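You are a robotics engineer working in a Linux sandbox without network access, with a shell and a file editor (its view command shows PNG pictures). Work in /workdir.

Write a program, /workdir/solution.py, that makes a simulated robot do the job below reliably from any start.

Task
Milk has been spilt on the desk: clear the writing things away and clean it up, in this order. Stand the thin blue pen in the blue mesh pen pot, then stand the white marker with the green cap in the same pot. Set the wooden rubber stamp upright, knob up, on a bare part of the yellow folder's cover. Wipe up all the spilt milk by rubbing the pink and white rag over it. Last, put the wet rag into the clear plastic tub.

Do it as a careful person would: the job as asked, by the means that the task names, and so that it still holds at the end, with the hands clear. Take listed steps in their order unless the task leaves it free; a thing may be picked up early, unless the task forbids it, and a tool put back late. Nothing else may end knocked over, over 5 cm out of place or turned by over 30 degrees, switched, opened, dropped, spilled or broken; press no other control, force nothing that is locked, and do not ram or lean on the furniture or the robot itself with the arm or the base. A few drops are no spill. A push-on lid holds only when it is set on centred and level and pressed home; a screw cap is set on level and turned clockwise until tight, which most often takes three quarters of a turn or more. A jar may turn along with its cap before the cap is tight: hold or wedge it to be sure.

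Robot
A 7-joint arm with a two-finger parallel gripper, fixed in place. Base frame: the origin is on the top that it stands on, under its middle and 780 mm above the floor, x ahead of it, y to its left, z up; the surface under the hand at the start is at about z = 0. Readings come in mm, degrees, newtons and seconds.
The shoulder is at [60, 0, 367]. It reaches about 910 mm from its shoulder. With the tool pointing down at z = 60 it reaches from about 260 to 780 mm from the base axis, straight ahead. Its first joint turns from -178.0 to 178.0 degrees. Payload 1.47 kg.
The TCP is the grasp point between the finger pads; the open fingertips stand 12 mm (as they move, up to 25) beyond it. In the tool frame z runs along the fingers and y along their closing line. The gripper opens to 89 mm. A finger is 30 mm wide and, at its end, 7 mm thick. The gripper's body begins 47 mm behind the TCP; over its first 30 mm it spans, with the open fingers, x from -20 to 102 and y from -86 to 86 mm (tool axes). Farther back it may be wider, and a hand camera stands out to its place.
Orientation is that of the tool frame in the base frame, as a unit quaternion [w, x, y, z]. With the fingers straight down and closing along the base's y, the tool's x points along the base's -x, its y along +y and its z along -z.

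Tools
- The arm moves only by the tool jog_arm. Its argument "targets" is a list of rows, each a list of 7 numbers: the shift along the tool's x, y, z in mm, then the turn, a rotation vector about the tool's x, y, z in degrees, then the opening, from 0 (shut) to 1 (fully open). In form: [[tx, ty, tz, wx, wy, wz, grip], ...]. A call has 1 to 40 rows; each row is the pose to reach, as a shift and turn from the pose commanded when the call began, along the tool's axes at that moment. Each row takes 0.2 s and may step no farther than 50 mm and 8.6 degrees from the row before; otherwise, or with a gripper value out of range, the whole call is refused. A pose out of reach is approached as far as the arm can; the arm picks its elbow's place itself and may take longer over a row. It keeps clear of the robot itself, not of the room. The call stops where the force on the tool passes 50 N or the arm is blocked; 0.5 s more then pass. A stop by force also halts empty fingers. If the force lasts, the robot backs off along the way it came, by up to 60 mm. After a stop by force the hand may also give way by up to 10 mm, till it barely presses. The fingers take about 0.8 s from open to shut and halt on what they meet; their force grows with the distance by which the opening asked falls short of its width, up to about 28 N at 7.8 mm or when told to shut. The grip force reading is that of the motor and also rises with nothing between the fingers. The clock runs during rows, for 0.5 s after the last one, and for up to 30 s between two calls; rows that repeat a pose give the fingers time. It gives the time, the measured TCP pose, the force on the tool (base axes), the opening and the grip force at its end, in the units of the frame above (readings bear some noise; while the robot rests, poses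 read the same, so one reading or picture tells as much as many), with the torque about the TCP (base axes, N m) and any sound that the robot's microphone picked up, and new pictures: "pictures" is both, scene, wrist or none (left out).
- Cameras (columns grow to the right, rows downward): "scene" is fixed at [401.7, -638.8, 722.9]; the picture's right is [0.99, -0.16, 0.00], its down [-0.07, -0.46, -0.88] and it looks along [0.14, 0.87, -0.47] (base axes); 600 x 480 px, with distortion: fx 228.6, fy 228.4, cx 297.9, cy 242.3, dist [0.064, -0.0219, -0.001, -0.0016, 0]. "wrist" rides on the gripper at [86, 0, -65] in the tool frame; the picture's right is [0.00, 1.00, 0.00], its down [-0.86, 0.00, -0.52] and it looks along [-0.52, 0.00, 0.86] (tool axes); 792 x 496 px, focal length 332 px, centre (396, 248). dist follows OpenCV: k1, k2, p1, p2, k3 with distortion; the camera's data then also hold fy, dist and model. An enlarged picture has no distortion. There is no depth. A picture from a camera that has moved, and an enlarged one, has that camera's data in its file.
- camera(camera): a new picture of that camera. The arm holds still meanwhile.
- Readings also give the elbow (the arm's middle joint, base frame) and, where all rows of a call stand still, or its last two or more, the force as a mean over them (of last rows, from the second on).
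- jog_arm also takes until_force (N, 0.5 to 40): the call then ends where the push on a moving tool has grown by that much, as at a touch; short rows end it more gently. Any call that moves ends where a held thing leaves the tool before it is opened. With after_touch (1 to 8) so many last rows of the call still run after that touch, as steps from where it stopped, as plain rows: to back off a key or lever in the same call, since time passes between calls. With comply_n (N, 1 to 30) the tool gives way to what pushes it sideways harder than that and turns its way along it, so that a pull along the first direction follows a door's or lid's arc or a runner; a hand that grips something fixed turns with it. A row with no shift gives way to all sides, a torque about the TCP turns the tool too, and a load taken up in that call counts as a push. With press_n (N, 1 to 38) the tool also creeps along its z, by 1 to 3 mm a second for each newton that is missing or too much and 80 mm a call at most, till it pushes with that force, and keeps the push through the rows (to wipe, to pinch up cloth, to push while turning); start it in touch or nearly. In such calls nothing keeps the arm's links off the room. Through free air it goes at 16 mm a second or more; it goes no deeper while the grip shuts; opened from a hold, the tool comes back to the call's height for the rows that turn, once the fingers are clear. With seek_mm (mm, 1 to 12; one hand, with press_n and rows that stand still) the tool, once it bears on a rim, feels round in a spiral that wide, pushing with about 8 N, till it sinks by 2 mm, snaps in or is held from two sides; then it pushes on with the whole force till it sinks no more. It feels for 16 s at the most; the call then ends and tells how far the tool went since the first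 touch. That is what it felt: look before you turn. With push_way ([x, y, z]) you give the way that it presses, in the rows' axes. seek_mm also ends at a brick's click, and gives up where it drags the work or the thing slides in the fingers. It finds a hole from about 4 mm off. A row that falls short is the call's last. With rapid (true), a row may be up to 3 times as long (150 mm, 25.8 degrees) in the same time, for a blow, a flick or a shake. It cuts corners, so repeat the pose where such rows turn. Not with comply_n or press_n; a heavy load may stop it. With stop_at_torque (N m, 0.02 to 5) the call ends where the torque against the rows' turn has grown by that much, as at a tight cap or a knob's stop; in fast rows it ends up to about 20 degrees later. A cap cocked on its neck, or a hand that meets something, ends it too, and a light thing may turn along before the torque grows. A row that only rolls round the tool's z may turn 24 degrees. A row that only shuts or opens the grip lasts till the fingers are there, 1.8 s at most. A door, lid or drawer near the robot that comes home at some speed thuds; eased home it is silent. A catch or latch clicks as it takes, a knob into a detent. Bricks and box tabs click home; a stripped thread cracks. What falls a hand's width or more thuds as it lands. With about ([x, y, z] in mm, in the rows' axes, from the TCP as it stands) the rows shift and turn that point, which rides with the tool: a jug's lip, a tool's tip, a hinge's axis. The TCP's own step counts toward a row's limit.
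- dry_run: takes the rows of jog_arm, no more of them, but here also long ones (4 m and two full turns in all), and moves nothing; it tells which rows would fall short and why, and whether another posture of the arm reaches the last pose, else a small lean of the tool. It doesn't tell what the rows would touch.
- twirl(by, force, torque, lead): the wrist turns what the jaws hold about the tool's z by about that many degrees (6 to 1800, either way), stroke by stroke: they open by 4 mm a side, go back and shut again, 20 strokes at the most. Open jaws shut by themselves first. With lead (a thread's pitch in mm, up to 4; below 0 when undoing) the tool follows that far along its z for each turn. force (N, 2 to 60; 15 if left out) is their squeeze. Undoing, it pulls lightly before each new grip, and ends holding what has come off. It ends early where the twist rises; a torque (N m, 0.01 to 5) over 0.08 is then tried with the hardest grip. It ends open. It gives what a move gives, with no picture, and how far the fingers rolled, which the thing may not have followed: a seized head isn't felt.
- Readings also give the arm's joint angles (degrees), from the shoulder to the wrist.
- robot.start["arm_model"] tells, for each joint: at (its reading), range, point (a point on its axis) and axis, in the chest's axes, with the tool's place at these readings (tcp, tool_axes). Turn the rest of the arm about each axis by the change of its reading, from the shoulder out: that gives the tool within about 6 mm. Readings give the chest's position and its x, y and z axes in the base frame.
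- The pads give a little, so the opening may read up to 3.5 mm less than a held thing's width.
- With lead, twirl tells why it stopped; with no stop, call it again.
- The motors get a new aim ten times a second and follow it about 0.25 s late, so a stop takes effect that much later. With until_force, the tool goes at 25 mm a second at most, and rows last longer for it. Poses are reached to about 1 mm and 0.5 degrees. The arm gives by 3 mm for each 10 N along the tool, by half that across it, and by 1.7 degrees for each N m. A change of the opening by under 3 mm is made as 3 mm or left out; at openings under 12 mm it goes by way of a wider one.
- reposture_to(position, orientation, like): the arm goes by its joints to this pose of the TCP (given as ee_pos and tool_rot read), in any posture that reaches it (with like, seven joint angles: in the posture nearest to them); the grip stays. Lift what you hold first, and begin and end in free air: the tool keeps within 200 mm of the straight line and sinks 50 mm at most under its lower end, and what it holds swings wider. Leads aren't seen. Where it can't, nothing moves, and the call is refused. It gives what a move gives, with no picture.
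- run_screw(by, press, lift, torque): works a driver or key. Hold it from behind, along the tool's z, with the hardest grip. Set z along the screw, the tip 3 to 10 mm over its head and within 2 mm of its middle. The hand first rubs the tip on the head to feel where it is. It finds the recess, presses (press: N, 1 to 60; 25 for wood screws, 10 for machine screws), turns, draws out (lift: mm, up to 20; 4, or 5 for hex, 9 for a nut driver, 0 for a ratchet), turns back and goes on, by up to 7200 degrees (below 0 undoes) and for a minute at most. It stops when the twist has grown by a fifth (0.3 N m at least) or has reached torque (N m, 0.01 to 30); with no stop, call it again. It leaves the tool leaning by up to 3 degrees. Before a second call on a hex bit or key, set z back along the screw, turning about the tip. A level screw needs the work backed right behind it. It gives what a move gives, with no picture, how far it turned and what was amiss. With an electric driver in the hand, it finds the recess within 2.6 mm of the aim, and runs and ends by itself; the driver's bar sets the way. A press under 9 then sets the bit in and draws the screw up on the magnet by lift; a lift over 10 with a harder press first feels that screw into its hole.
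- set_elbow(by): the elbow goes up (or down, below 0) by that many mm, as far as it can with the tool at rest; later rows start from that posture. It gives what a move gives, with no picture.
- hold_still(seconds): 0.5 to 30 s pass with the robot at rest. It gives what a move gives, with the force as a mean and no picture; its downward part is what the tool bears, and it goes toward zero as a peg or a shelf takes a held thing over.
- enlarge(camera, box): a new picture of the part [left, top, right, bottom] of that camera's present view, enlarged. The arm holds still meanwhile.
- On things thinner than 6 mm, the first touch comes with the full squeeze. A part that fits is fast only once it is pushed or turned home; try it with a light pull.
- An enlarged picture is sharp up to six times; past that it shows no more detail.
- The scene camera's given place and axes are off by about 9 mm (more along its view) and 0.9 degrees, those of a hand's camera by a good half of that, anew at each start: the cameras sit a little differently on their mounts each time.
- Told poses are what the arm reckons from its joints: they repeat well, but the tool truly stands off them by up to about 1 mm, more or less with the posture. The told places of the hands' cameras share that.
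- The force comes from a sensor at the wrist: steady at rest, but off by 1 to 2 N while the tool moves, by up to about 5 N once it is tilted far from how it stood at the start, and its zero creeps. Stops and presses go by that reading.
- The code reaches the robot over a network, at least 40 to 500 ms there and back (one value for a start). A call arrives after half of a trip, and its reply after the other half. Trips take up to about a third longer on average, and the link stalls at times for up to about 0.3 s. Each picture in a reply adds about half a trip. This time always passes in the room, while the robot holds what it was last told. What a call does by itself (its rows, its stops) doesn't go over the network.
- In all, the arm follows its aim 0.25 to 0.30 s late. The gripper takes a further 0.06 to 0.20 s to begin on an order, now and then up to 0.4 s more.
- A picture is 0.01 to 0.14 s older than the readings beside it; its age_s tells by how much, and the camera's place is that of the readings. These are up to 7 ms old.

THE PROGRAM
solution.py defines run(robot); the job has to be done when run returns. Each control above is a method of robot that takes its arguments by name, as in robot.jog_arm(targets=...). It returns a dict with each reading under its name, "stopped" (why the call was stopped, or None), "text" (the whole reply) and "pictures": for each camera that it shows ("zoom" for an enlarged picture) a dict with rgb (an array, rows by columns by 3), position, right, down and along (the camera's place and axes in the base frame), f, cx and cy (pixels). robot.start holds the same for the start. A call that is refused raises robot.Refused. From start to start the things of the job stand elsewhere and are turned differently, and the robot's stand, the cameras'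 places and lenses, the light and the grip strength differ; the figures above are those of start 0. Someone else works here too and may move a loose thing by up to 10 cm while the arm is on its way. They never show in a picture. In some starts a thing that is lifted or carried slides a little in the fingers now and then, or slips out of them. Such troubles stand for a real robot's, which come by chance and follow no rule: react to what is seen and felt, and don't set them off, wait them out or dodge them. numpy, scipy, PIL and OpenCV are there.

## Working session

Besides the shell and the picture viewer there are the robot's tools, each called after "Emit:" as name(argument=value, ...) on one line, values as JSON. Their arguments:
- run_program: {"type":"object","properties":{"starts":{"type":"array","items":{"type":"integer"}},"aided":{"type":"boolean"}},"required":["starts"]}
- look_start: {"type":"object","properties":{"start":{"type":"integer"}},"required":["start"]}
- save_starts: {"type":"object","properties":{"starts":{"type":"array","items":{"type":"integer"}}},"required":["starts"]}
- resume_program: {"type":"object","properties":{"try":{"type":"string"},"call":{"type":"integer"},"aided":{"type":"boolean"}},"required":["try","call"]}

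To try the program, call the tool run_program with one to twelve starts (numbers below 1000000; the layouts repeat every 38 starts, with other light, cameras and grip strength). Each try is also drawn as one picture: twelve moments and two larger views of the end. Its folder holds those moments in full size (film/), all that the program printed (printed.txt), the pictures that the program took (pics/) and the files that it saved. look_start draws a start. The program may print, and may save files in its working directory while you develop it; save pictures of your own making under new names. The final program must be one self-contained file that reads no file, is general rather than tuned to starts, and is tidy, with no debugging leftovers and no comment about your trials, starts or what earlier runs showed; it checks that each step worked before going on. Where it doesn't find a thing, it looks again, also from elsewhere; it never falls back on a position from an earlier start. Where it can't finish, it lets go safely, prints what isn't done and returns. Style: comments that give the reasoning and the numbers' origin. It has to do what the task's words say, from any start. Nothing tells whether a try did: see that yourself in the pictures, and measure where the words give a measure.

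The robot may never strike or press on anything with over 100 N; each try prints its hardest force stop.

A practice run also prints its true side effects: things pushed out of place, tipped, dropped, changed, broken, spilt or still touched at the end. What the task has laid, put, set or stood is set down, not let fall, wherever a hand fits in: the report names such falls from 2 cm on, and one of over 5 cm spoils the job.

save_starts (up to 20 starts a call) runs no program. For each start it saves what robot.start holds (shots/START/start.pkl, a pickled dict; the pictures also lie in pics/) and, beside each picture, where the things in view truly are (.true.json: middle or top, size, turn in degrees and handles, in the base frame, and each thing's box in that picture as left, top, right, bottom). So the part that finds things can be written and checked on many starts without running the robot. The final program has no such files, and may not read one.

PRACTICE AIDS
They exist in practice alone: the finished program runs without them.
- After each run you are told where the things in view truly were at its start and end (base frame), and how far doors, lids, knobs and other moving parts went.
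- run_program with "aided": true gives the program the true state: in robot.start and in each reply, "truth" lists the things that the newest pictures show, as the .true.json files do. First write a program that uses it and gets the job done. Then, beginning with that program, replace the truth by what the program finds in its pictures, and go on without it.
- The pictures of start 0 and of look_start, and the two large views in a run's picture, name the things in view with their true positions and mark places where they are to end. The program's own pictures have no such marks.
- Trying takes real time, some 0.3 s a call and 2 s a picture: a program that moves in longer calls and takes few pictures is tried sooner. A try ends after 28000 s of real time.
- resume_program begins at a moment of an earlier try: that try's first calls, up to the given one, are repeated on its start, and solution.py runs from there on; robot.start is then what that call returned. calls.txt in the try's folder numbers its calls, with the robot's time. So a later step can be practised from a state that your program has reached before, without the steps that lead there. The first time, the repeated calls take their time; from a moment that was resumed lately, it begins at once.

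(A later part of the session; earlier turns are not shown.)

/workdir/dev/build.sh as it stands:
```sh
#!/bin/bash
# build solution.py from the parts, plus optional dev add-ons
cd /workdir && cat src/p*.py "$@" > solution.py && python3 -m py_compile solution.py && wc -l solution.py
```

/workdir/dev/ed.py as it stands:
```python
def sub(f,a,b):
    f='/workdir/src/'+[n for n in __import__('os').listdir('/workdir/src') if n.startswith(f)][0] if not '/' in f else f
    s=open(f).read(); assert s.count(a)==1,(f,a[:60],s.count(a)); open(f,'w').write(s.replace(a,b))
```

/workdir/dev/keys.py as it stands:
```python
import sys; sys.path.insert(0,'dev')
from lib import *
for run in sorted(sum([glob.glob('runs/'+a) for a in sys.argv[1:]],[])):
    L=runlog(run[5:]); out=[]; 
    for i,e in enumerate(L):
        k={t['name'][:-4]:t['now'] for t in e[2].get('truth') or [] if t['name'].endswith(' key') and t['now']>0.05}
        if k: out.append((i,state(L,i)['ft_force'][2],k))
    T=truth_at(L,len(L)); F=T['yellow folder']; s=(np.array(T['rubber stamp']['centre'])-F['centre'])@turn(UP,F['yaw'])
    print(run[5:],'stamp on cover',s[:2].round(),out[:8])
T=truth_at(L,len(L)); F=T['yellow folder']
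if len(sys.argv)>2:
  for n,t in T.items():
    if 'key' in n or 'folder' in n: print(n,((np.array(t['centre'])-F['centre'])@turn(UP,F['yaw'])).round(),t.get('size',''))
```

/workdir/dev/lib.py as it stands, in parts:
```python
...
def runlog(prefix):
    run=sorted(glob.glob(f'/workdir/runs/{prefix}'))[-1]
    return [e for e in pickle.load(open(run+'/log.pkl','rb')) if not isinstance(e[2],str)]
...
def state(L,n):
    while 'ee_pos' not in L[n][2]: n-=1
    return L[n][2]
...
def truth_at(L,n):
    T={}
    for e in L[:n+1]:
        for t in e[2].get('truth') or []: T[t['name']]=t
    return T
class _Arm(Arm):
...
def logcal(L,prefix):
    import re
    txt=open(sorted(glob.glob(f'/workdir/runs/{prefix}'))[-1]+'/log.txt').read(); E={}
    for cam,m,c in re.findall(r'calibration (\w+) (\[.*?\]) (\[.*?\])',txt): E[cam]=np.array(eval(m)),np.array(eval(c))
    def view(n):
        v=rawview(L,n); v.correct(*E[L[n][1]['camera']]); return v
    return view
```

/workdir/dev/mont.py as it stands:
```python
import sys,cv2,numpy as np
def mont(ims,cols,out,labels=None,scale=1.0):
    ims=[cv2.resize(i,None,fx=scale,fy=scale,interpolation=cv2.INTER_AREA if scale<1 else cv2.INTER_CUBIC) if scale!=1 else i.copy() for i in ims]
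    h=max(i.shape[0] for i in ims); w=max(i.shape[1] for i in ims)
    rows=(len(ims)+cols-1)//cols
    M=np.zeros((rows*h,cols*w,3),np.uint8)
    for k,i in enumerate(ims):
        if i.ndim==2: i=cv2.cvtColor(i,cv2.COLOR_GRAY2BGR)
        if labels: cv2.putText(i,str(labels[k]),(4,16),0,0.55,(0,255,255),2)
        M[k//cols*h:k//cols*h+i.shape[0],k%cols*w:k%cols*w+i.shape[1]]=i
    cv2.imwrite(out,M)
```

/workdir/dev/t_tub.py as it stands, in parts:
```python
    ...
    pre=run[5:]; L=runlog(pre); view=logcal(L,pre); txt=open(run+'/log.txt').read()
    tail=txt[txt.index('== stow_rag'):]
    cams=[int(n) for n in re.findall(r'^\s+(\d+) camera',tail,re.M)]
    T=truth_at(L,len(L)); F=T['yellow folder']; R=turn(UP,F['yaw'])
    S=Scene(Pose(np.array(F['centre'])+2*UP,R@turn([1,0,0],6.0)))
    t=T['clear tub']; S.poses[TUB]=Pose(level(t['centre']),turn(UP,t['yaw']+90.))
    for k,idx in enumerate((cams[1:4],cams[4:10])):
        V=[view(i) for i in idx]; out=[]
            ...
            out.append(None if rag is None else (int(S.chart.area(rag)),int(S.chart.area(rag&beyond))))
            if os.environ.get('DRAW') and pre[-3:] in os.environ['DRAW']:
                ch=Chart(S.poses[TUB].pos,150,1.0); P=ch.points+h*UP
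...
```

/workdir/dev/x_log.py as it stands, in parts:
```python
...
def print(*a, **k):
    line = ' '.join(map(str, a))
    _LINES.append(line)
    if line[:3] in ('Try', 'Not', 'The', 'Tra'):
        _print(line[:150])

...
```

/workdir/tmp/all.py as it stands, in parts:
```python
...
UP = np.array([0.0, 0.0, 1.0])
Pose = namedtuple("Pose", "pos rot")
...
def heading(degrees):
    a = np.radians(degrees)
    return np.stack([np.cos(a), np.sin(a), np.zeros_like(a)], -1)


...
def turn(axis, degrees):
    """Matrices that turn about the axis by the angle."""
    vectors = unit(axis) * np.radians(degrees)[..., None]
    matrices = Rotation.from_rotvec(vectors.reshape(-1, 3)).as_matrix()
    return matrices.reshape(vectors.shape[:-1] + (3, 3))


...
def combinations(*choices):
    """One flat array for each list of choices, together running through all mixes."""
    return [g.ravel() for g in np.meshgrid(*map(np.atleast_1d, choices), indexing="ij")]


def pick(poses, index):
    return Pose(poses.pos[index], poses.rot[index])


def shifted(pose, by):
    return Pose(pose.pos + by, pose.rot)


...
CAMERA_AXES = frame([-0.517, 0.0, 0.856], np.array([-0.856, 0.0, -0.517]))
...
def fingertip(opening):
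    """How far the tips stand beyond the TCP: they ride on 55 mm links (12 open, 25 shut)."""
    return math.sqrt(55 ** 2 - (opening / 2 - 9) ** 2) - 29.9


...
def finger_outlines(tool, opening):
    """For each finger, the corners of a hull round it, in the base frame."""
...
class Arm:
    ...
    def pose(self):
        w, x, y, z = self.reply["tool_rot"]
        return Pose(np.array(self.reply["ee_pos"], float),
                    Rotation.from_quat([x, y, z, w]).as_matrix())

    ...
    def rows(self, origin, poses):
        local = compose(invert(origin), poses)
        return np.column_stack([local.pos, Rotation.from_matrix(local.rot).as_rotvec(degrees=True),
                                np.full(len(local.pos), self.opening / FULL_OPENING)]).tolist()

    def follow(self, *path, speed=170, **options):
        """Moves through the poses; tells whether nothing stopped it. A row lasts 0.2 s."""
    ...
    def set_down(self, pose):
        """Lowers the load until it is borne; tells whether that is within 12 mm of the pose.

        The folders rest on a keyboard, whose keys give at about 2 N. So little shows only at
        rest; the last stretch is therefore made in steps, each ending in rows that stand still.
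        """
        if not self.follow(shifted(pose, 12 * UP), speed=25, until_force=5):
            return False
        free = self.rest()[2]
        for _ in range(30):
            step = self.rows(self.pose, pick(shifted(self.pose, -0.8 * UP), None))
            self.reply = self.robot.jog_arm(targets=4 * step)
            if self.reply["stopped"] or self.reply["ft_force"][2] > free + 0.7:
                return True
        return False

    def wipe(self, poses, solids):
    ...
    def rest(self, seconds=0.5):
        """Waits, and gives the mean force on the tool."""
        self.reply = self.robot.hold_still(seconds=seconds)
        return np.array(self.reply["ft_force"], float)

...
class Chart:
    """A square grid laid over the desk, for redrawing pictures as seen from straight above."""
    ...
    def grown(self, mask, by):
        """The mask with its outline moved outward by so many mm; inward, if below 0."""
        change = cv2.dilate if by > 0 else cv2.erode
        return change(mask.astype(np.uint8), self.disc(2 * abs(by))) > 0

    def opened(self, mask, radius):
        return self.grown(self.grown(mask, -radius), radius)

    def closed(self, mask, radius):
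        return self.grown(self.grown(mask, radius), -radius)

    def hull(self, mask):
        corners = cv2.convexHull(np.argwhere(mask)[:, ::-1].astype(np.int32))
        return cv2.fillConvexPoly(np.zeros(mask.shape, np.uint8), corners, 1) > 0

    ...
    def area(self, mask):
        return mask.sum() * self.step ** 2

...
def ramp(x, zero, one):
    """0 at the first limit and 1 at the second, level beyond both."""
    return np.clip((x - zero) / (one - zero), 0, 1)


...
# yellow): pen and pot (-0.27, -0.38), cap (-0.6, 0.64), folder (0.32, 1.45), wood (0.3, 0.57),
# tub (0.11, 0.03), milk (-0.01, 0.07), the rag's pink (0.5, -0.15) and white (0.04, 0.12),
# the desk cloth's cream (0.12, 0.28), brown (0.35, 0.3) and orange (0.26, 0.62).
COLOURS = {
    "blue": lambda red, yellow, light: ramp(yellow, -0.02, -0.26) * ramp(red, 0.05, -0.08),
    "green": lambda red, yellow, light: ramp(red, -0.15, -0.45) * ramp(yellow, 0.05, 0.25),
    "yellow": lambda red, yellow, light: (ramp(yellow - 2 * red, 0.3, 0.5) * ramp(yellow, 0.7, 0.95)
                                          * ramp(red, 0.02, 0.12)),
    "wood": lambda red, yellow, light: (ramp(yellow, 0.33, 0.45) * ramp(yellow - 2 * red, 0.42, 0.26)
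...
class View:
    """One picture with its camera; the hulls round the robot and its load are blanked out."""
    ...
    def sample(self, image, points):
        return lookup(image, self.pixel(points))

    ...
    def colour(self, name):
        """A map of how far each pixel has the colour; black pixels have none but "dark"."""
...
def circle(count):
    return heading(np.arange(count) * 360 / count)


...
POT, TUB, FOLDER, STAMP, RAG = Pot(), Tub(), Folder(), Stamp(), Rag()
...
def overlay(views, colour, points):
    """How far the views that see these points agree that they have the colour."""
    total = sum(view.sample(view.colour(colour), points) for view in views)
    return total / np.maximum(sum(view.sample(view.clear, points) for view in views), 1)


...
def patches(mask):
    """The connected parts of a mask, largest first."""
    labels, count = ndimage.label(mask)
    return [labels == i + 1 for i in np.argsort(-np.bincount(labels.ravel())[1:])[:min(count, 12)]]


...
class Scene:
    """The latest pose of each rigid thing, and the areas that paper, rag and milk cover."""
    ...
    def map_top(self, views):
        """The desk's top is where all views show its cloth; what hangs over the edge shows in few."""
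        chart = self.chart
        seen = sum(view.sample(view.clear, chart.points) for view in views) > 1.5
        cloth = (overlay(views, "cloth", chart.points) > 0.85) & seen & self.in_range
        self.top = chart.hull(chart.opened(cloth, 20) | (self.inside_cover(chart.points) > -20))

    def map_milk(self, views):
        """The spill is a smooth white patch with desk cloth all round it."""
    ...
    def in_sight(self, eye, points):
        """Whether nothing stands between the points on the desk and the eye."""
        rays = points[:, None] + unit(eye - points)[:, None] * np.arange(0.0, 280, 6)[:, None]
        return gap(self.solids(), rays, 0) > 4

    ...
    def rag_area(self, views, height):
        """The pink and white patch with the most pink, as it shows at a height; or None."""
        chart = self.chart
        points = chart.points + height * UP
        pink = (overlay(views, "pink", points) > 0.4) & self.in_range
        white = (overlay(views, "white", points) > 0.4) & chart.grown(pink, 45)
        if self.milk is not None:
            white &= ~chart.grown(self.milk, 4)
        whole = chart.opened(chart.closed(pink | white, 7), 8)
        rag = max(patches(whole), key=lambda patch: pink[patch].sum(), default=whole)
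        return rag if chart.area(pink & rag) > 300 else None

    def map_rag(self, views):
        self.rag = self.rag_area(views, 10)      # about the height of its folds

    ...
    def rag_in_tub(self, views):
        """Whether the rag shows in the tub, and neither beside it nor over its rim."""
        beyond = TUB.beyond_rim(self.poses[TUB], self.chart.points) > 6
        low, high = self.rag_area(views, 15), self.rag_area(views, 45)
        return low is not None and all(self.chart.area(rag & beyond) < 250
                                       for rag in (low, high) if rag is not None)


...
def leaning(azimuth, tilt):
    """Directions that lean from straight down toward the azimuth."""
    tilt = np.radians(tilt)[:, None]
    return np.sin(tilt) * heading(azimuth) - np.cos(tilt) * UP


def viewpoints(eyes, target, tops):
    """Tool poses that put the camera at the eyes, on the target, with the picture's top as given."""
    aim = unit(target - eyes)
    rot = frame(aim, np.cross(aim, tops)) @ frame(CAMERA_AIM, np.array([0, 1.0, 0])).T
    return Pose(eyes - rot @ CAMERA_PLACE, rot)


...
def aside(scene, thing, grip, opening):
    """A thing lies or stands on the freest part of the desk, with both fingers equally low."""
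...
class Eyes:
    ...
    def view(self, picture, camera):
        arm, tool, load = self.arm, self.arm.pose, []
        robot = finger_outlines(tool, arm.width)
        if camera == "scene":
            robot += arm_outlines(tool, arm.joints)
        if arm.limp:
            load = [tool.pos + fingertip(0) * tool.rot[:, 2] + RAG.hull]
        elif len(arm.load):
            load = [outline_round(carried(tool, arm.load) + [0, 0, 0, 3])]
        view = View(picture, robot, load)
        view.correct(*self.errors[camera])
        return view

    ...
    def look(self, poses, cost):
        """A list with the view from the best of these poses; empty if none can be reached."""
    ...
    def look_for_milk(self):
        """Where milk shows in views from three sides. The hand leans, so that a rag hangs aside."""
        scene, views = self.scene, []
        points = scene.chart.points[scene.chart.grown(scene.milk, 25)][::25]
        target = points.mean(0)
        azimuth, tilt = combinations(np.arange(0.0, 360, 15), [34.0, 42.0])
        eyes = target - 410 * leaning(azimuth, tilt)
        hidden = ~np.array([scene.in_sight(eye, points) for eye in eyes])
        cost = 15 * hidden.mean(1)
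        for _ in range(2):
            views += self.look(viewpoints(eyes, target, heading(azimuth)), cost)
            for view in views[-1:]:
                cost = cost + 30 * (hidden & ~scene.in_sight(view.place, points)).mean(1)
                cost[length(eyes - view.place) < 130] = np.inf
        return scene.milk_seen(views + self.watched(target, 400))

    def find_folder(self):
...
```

View /workdir/tmp/a.png

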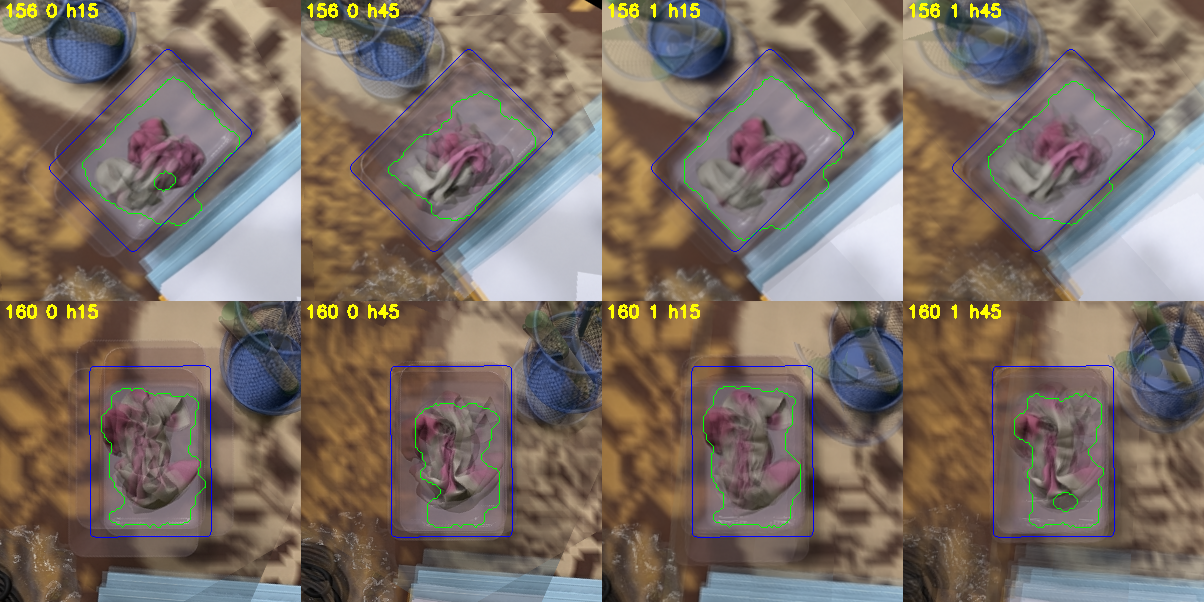

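```bash
cd /workdir && cat > dev/t_ragarea.py <<'E'
import sys; sys.path.insert(0,'dev')
from lib import *
ims=[];names=[]
for run in sorted(sum([glob.glob('runs/'+a) for a in sys.argv[1:]],[])):
    pre=run[5:]; L=runlog(pre); view=logcal(L,pre)
    cams=[i for i,e in enumerate(L) if e[0]=='camera' and e[1]['camera']=='wrist']
    z=[i for i,e in enumerate(L) if e[0]=='enlarge'][2]
    V=[view(i) for i in [c for c in cams if c<z][-6:]]
    T=truth_at(L,0); F=T['yellow folder']; R=turn(UP,F['yaw'])
    S=Scene(Pose(np.array(F['centre'])+2*UP,R@turn([1,0,0],6.0))); S.map_top(V); S.map_milk(V); S.map_rag(V)
    print(pre[9:],int(S.chart.area(S.rag)),((S.chart.points[S.rag].mean(0)-T['pink rag']['centre'])@R)[:2].round(),end='; ')
print()
E
python3 dev/t_ragarea.py '017_*' '019_*'
python3 - <<'E'
import sys; sys.path.insert(0,'/workdir/dev')
from ed import sub
sub('p3','''    "milky": lambda''','''    "ivory": lambda red, yellow, light: (COLOURS["white"](red, yellow, light) * ramp(yellow, 0.01, 0.07)
                                         * ramp(yellow - red, -0.04, 0.02)),
    "milky": lambda''')
sub('p5','''overlay(views, "white", points) > 0.4) & chart.grown(pink, 45)''','''overlay(views, "ivory", points) > 0.4) & chart.grown(pink, 45)''')
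E
python3 dev/t_ragarea.py '017_*' '019_*'; DRAW=156,160,154,t99 python3 dev/t_tub.py '017_*' '019_*'
```

```text
111 18831 [-4. -0.]; 88 18768 [-6. -0.]; 94 18743 [-6. -1.]; 96 18668 [-4.  2.]; 99 18750 [-4. -1.]; 154 18850 [-2. -1.]; 155 18818 [-5.  1.]; 156 18931 [-5.  1.]; 159 18843 [-3. -2.]; 160 18781 [-4.  1.]; 162 18681 [-5. -0.]; 171 18937 [-4. -1.]; 187 18700 [-6.  0.]; 
111 18693 [-4. -0.]; 88 18656 [-5. -1.]; 94 18643 [-6. -1.]; 96 18568 [-4.  2.]; 99 18600 [-4. -1.]; 154 18750 [-1. -1.]; 155 18675 [-4.  1.]; 156 18812 [-4.  1.]; 159 18768 [-3. -2.]; 160 18618 [-3.  1.]; 162 18600 [-5. -0.]; 171 18787 [-3. -1.]; 187 18600 [-6. -0.]; 
111 0 [(2893, 0), (3475, 0)] True [0, 0, 0, 0] | 111 1 [(4925, 0), (4300, 0)] True [0, 0, 0, 0] | 
88 0 [(4356, 0), (3606, 0)] True [1, 0, 0, 0] | 88 1 [(3756, 0), (3812, 0)] True [1, 0, 0, 0] | 
94 0 [(5537, 0), (4162, 0)] True [0, 0, 0, 0] | 94 1 [(5637, 0), (4750, 0)] True [0, 0, 0, 0] | 
96 0 [(6825, 0), (4981, 0)] True [0, 0, 0, 0] | 96 1 [(7006, 0), (5887, 0)] True [0, 0, 0, 0] | 
99 0 [(7356, 0), (5350, 0)] True [0, 0, 0, 0] | 99 1 [(6993, 0), (5825, 0)] True [0, 0, 0, 0] | Traceback (most recent call last):
  File "/workdir/dev/t_tub.py", line 20, in <module>
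    for m,c in ((lookup(rag.astype(np.float32),S.chart.cell(P))>.5,(0,255,0)),(TUB.beyond_rim(S.poses[TUB],P)<6,(0,0,255))):
                        ^^^^^^^^^^
AttributeError: 'NoneType' object has no attribute 'astype'
```

View /workdir/tmp/a.png

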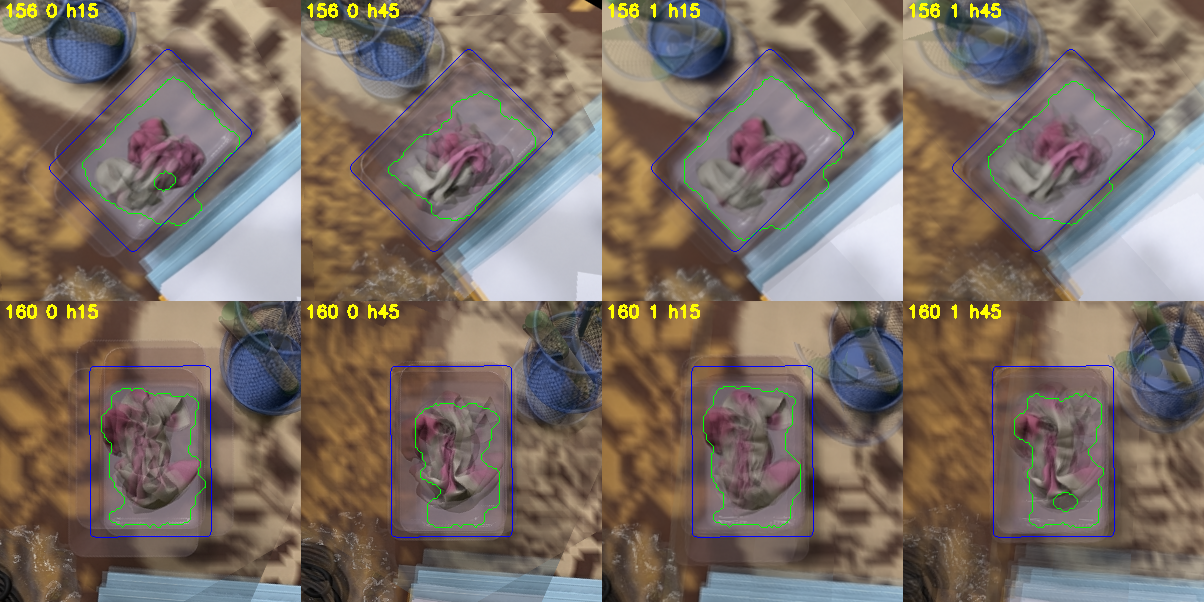

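```bash
cd /workdir && python3 - <<'E'
import sys; sys.path.insert(0,'dev')
from lib import *
import re
ims=[];names=[]
for pre in ('019_start154','019_start155','019_start156','017_start111'):
    L=runlog(pre); view=logcal(L,pre); txt=open('runs/'+pre+'/log.txt').read()
    cams=[int(n) for n in re.findall(r'^\s+(\d+) camera',txt[txt.index('== stow_rag'):],re.M)]
    v=view(cams[1]); t=truth_at(L,len(L))['clear tub']
    ch=Chart(np.array(t['centre']),110,0.7); P=ch.points+25*UP
    ims.append(v.sample(v.rgb,P)[...,::-1].copy()); names.append(pre[9:])
    lg=v.sample(v.logs,P); red=lg[...,0]-v.cast[0]; yel=lg[...,1]-v.cast[1]
    for m,n in ((red,'red 0..0.5'),(yel+.2,'yellow -.2...3')):
        ims.append(cv2.applyColorMap(np.clip(m*510,0,255).astype(np.uint8),cv2.COLORMAP_JET)[...,::-1].copy()); names.append(n)
    ims.append((255*np.dstack([v.sample(v.colour(c),P) for c in ('pink','ivory','lilac')])).astype(np.uint8)); names.append('pink ivory lilac')
mont(ims,4,'tmp/a.png',names)
E
```

```text
(no output)
```

View /workdir/tmp/a.png

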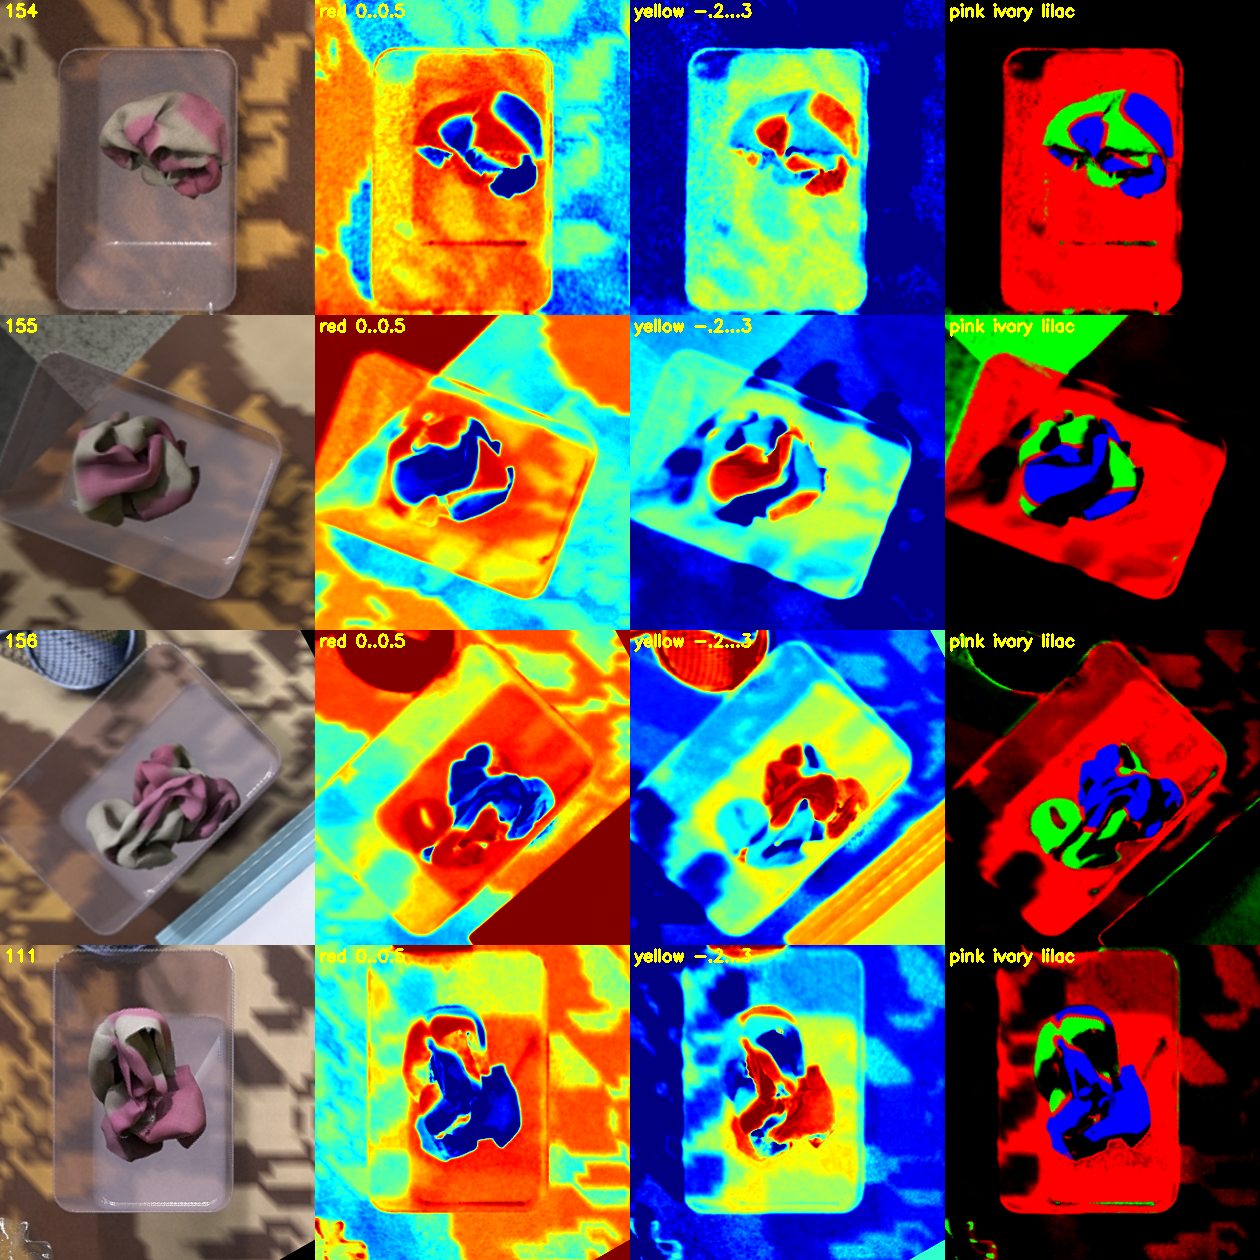

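```bash
cd /workdir && python3 - <<'E'
import sys; sys.path.insert(0,'/workdir/dev')
from ed import sub
sub('p5','''        pink = (overlay(views, "pink", points) > 0.4) & self.in_range
        white = (overlay(views, "ivory", points) > 0.4) & chart.grown(pink, 45)
        if self.milk is not None:
            white &= ~chart.grown(self.milk, 4)
        whole = chart.opened(chart.closed(pink | white, 7), 8)
        rag = max(patches(whole), key=lambda patch: pink[patch].sum(), default=whole)
        return rag if chart.area(pink & rag) > 300 else None
''','''        pink = overlay(views, "pink", points) * self.in_range
        white = overlay(views, "ivory", points) * (chart.grown(pink > 0.25, 45) & self.top)
        if self.milk is not None:
            white[chart.grown(self.milk, 4)] = 0
        whole = chart.opened(chart.closed(pink + white > 0.4, 7), 8)
        rag = max(patches(whole), key=lambda patch: pink[patch].sum(), default=whole)
        return rag if chart.area(pink * rag) > 150 else None
''')
sub('p5','''        low, high = self.rag_area(views, 15), self.rag_area(views, 45)
        return low is not None and all(self.chart.area(rag & beyond) < 250
                                       for rag in (low, high) if rag is not None)
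''','''        areas = [rag for rag in (self.rag_area(views, z) for z in (15, 45)) if rag is not None]
        return bool(areas) and all(self.chart.area(rag & beyond) < 250 for rag in areas)
''')
sub('p3','''# tub (0.11, 0.03), milk (-0.01, 0.07), the rag's pink (0.5, -0.15) and white (0.04, 0.12),''','''# tub (0.11, 0.03), milk (-0.01, 0.07), the rag's pink (0.5, -0.15) and ivory (0.04, 0.12),''')
sub('/workdir/dev/t_tub.py','''    for k,idx in''','''    S.map_top([view(i) for i in cams[4:10]])
    for k,idx in''')
sub('/workdir/dev/t_tub.py','''if os.environ.get('DRAW') and''','''if rag is not None and os.environ.get('DRAW') and''')
# the held rag: hanging or sticking out along the fingers
sub('p7','''        if arm.limp:
            load = [tool.pos + fingertip(0) * tool.rot[:, 2] + RAG.hull]
''','''        if arm.limp:      # once it is bunched up, it also stands out along the fingers
            load = [tool.pos + fingertip(0) * tool.rot[:, 2] + np.vstack([RAG.hull, -RAG.hull @ tool.rot.T])]
''')
sub('p7','''        """Where milk shows in views from three sides. The hand leans, so that a rag hangs aside."""
        scene, views = self.scene, []
        points = scene.chart.points[scene.chart.grown(scene.milk, 25)][::25]
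        target = points.mean(0)
        azimuth, tilt = combinations(np.arange(0.0, 360, 15), [34.0, 42.0])
        eyes = target - 410 * leaning(azimuth, tilt)
        hidden = ~np.array([scene.in_sight(eye, points) for eye in eyes])
        cost = 15 * hidden.mean(1)
        for _ in range(2):
            views += self.look(viewpoints(eyes, target, heading(azimuth)), cost)
''','''        """Where milk shows in views from three sides.

        The hand points 55 degrees past the spill, so that a held rag doesn't hide it.
        """
        scene, views = self.scene, []
        points = scene.chart.points[scene.chart.grown(scene.milk, 25)][::25]
        target = points.mean(0)
        azimuth, tilt, past = combinations(np.arange(0.0, 360, 15), [34.0, 42.0], [55, -55])
        eyes = target - 410 * leaning(azimuth, tilt)
        poses = viewpoints(eyes, eyes + leaning(azimuth + past, tilt), heading(azimuth + past))
        hidden = ~np.array([scene.in_sight(eye, points) for eye in eyes])
        cost = 15 * hidden.mean(1)
        for _ in range(2):
            views += self.look(poses, cost)
''')
sub('p2','''        The folders rest on a keyboard, whose keys give at about 2 N. So little shows only at
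        rest; the last stretch is therefore made in steps, each ending in rows that stand still.
        """
        if not self.follow(shifted(pose, 12 * UP), speed=25, until_force=5):
            return False
        free = self.rest()[2]
        for _ in range(30):
            step = self.rows(self.pose, pick(shifted(self.pose, -0.8 * UP), None))
            self.reply = self.robot.jog_arm(targets=4 * step)
            if self.reply["stopped"] or self.reply["ft_force"][2] > free + 0.7:
                return True
        return False
''','''        The folders rest on a keyboard, whose keys begin to give at under 1 N. So little shows
        only at rest, where readings scatter by 0.12 N; the last stretch is therefore made in
        half millimetres, each ending in rows that stand still.
        """
        if not self.follow(shifted(pose, 12 * UP), speed=25, until_force=5):
            return False
        free = [self.rest(1.0)[2]]
        while self.pose.pos[2] > pose.pos[2] - 12 and len(free) < 60:
            step = self.rows(self.pose, pick(shifted(self.pose, -0.5 * UP), None))
            self.reply = self.robot.jog_arm(targets=4 * step)
            force, limit = self.reply["ft_force"][2], np.median(free) + 0.35
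            if self.reply["stopped"] or (force > limit and self.rest(1.0)[2] > limit):
                return True
            free.append(force)
        return False
''')
E
python3 dev/t_ragarea.py '017_*' '019_*'; DRAW=156,160,154,155 python3 dev/t_tub.py '017_*' '019_*'
python3 - <<'E'
import sys; sys.path.insert(0,'dev')
from lib import *
# force readings during set_down steps
for run in sorted(glob.glob('runs/01[79]_*')):
    L=runlog(run[5:]); seq=[]
    for i,(n,kw,r) in enumerate(L):
        if n=='jog_arm' and len(kw['targets'])==4 and kw['targets'][0]==kw['targets'][3]:
            if not seq: seq=[state(L,i-1)['ft_force'][2]]
            seq.append(r['ft_force'][2])
        elif seq:
            d=np.array(seq)-np.median(seq[:-2] or seq[:1]); print(f'{d[:-1].max():.1f}/{d[-2]:.1f}>{d[-1]:.1f}({len(d)})',end=' '); seq=[]
    print()
E
```

```text
111 18700 [-4. -0.]; 88 18612 [-6. -1.]; 94 18425 [-7. -2.]; 96 18606 [-4.  2.]; 99 18650 [-4. -1.]; 154 18800 [-1. -2.]; 155 18725 [-4.  1.]; 156 18543 [-5.  0.]; 159 18512 [-4. -3.]; 160 18662 [-3.  0.]; 162 18662 [-5. -0.]; 171 18787 [-3. -1.]; 187 18637 [-6. -0.]; 
111 0 [(5412, 0), (3581, 0)] True [0, 0, 0, 0] | 111 1 [(5412, 0), (4443, 0)] True [0, 0, 0, 0] | 
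88 0 [(5131, 0), (3625, 0)] True [1, 0, 0, 0] | 88 1 [(4381, 0), (3900, 0)] True [1, 0, 0, 0] | 
94 0 [(6131, 0), (4243, 0)] True [0, 0, 0, 0] | 94 1 [(6193, 0), (5006, 0)] True [0, 0, 0, 0] | 
96 0 [(7125, 0), (5325, 0)] True [0, 0, 0, 0] | 96 1 [(7131, 0), (6068, 0)] True [0, 0, 0, 0] | 
99 0 [(7793, 0), (5493, 0)] True [0, 0, 0, 0] | 99 1 [(7437, 0), (5906, 0)] True [0, 0, 0, 0] | 
154 0 [(2468, 0), (2381, 0)] True [0, 0, 0, 1] | 154 1 [(4137, 0), (2493, 0)] True [0, 0, 0, 1] | 
155 0 [(4256, 0), (3106, 0)] True [0, 0, 0, 1] | 155 1 [(4306, 0), (3368, 0)] True [0, 0, 0, 0] | 
156 0 [(5087, 0), (3562, 0)] True [0, 0, 0, 0] | 156 1 [(5768, 0), (4912, 0)] True [0, 0, 0, 0] | 
159 0 [(7168, 0), (5562, 0)] True [0, 0, 0, 0] | 159 1 [(7368, 0), (6156, 0)] True [0, 0, 0, 0] | 
160 0 [(7218, 0), (5143, 0)] True [0, 0, 0, 0] | 160 1 [(7100, 0), (5856, 0)] True [0, 0, 0, 0] | 
162 0 [(5325, 0), (3875, 0)] True [1, 0, 0, 0] | 162 1 [(5256, 0), (4275, 0)] True [0, 0, 0, 0] | 
171 0 [(5425, 0), (4031, 0)] True [0, 0, 0, 0] | 171 1 [(5325, 0), (4568, 0)] True [0, 0, 0, 0] | 
187 0 [(4231, 0), (2937, 0)] True [0, 0, 0, 1] | 187 1 [(4262, 0), (3393, 0)] True [0, 0, 0, 0] | 
0.2/0.0>3.1(21) 0.3/0.1>2.7(19) 0.6/0.6>1.1(14) 
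0.3/0.1>2.7(14) 0.2/0.1>3.1(13) 0.2/0.2>1.4(10) 
0.6/0.6>2.8(15) 0.2/-0.3>1.9(13) 0.1/0.1>1.6(19) 
0.4/0.2>1.7(20) 0.4/0.2>2.8(14) 0.5/0.5>1.0(19) 
0.2/0.0>1.6(12) 0.1/-0.1>2.3(13) 0.0/0.0>0.7(11) 
0.2/0.1>2.6(12) 0.1/-0.1>2.6(13) 0.3/0.3>1.4(5) 
0.4/0.4>2.5(12) 0.1/0.0>2.7(16) 0.8/0.8>1.4(8) 
0.4/0.4>2.7(13) 0.1/0.1>2.5(13) 0.7/0.7>1.3(3) 
0.2/0.1>3.5(16) 0.6/0.1>2.1(13) 0.4/0.4>1.2(10) 
0.1/0.1>2.5(12) 0.2/0.2>2.8(13) 0.4/0.4>1.2(10) 
0.3/0.3>2.6(16) 0.2/0.1>2.3(16) 0.2/0.1>1.1(9) 
0.2/0.0>3.1(16) 0.1/-0.1>2.7(13) 0.6/0.6>1.0(9) 
0.4/0.3>3.2(15) 0.5/0.2>2.3(13) 0.2/0.2>1.1(6) 
```

```bash
cd /workdir && python3 - <<'E'
import sys; sys.path.insert(0,'dev')
from lib import *
P=np.vstack([r*circle(int(r/3)+1) for r in range(5,95,10)])
for past in (0,45,55,60,70):
  for lower in (0,10,16):
    out=[]
    for tilt in (34.,42.):
        tilt=np.array([tilt]); az=np.array([0.]); eyes=-410*leaning(az,tilt)
        t=pick(viewpoints(eyes,eyes+leaning(az+past,tilt-lower),heading(az+past)),0)
        A=t.rot@CAMERA_AXES; p=dict(rgb=np.zeros((496,792,3)),f=332,cx=396,cy=248,right=A[:,0],down=A[:,1],along=A[:,2],position=eyes[0])
        a=View(p,finger_outlines(t,88.8)); b=View(p,finger_outlines(t,4),[t.pos+fingertip(0)*t.rot[:,2]+np.vstack([RAG.hull,-RAG.hull@t.rot.T])])
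        out+=[a.sample(a.clear,P).mean(),b.sample(b.clear,P).mean()]
    print(past,lower,np.array(out),end=' | ')
  print()
E
```

```text
0 0 [1. 0. 1. 0.] | 0 10 [1.   0.2  1.   0.16] | 0 16 [1.  0.6 1.  0.6] | 
45 0 [0.96 0.77 0.96 0.94] | 45 10 [1.   0.85 1.   0.99] | 45 16 [1.   0.91 1.   1.  ] | 
55 0 [0.87 0.92 0.92 1.  ] | 55 10 [1.   0.94 1.   1.  ] | 55 16 [1.   0.98 1.   1.  ] | 
60 0 [0.83 0.97 0.91 1.  ] | 60 10 [1.   0.98 1.   1.  ] | 60 16 [1. 1. 1. 1.] | 
70 0 [0.68 1.   0.85 1.  ] | 70 10 [0.94 1.   1.   1.  ] | 70 16 [1. 1. 1. 1.] | 
```

```bash
cd /workdir && python3 - <<'E'
import sys; sys.path.insert(0,'/workdir/dev')
from ed import sub
sub('p7','''        The hand points 55 degrees past the spill, so that a held rag doesn't hide it.''','''        The hand points beside and below the spill, so that neither fingers nor rag hide it.''')
sub('p7','[55, -55])','[60, -60])')
sub('p7','eyes + leaning(azimuth + past, tilt), heading','eyes + leaning(azimuth + past, tilt - 15), heading')
E
dev/build.sh dev/x_log.py
```

```text
2405 solution.py
```

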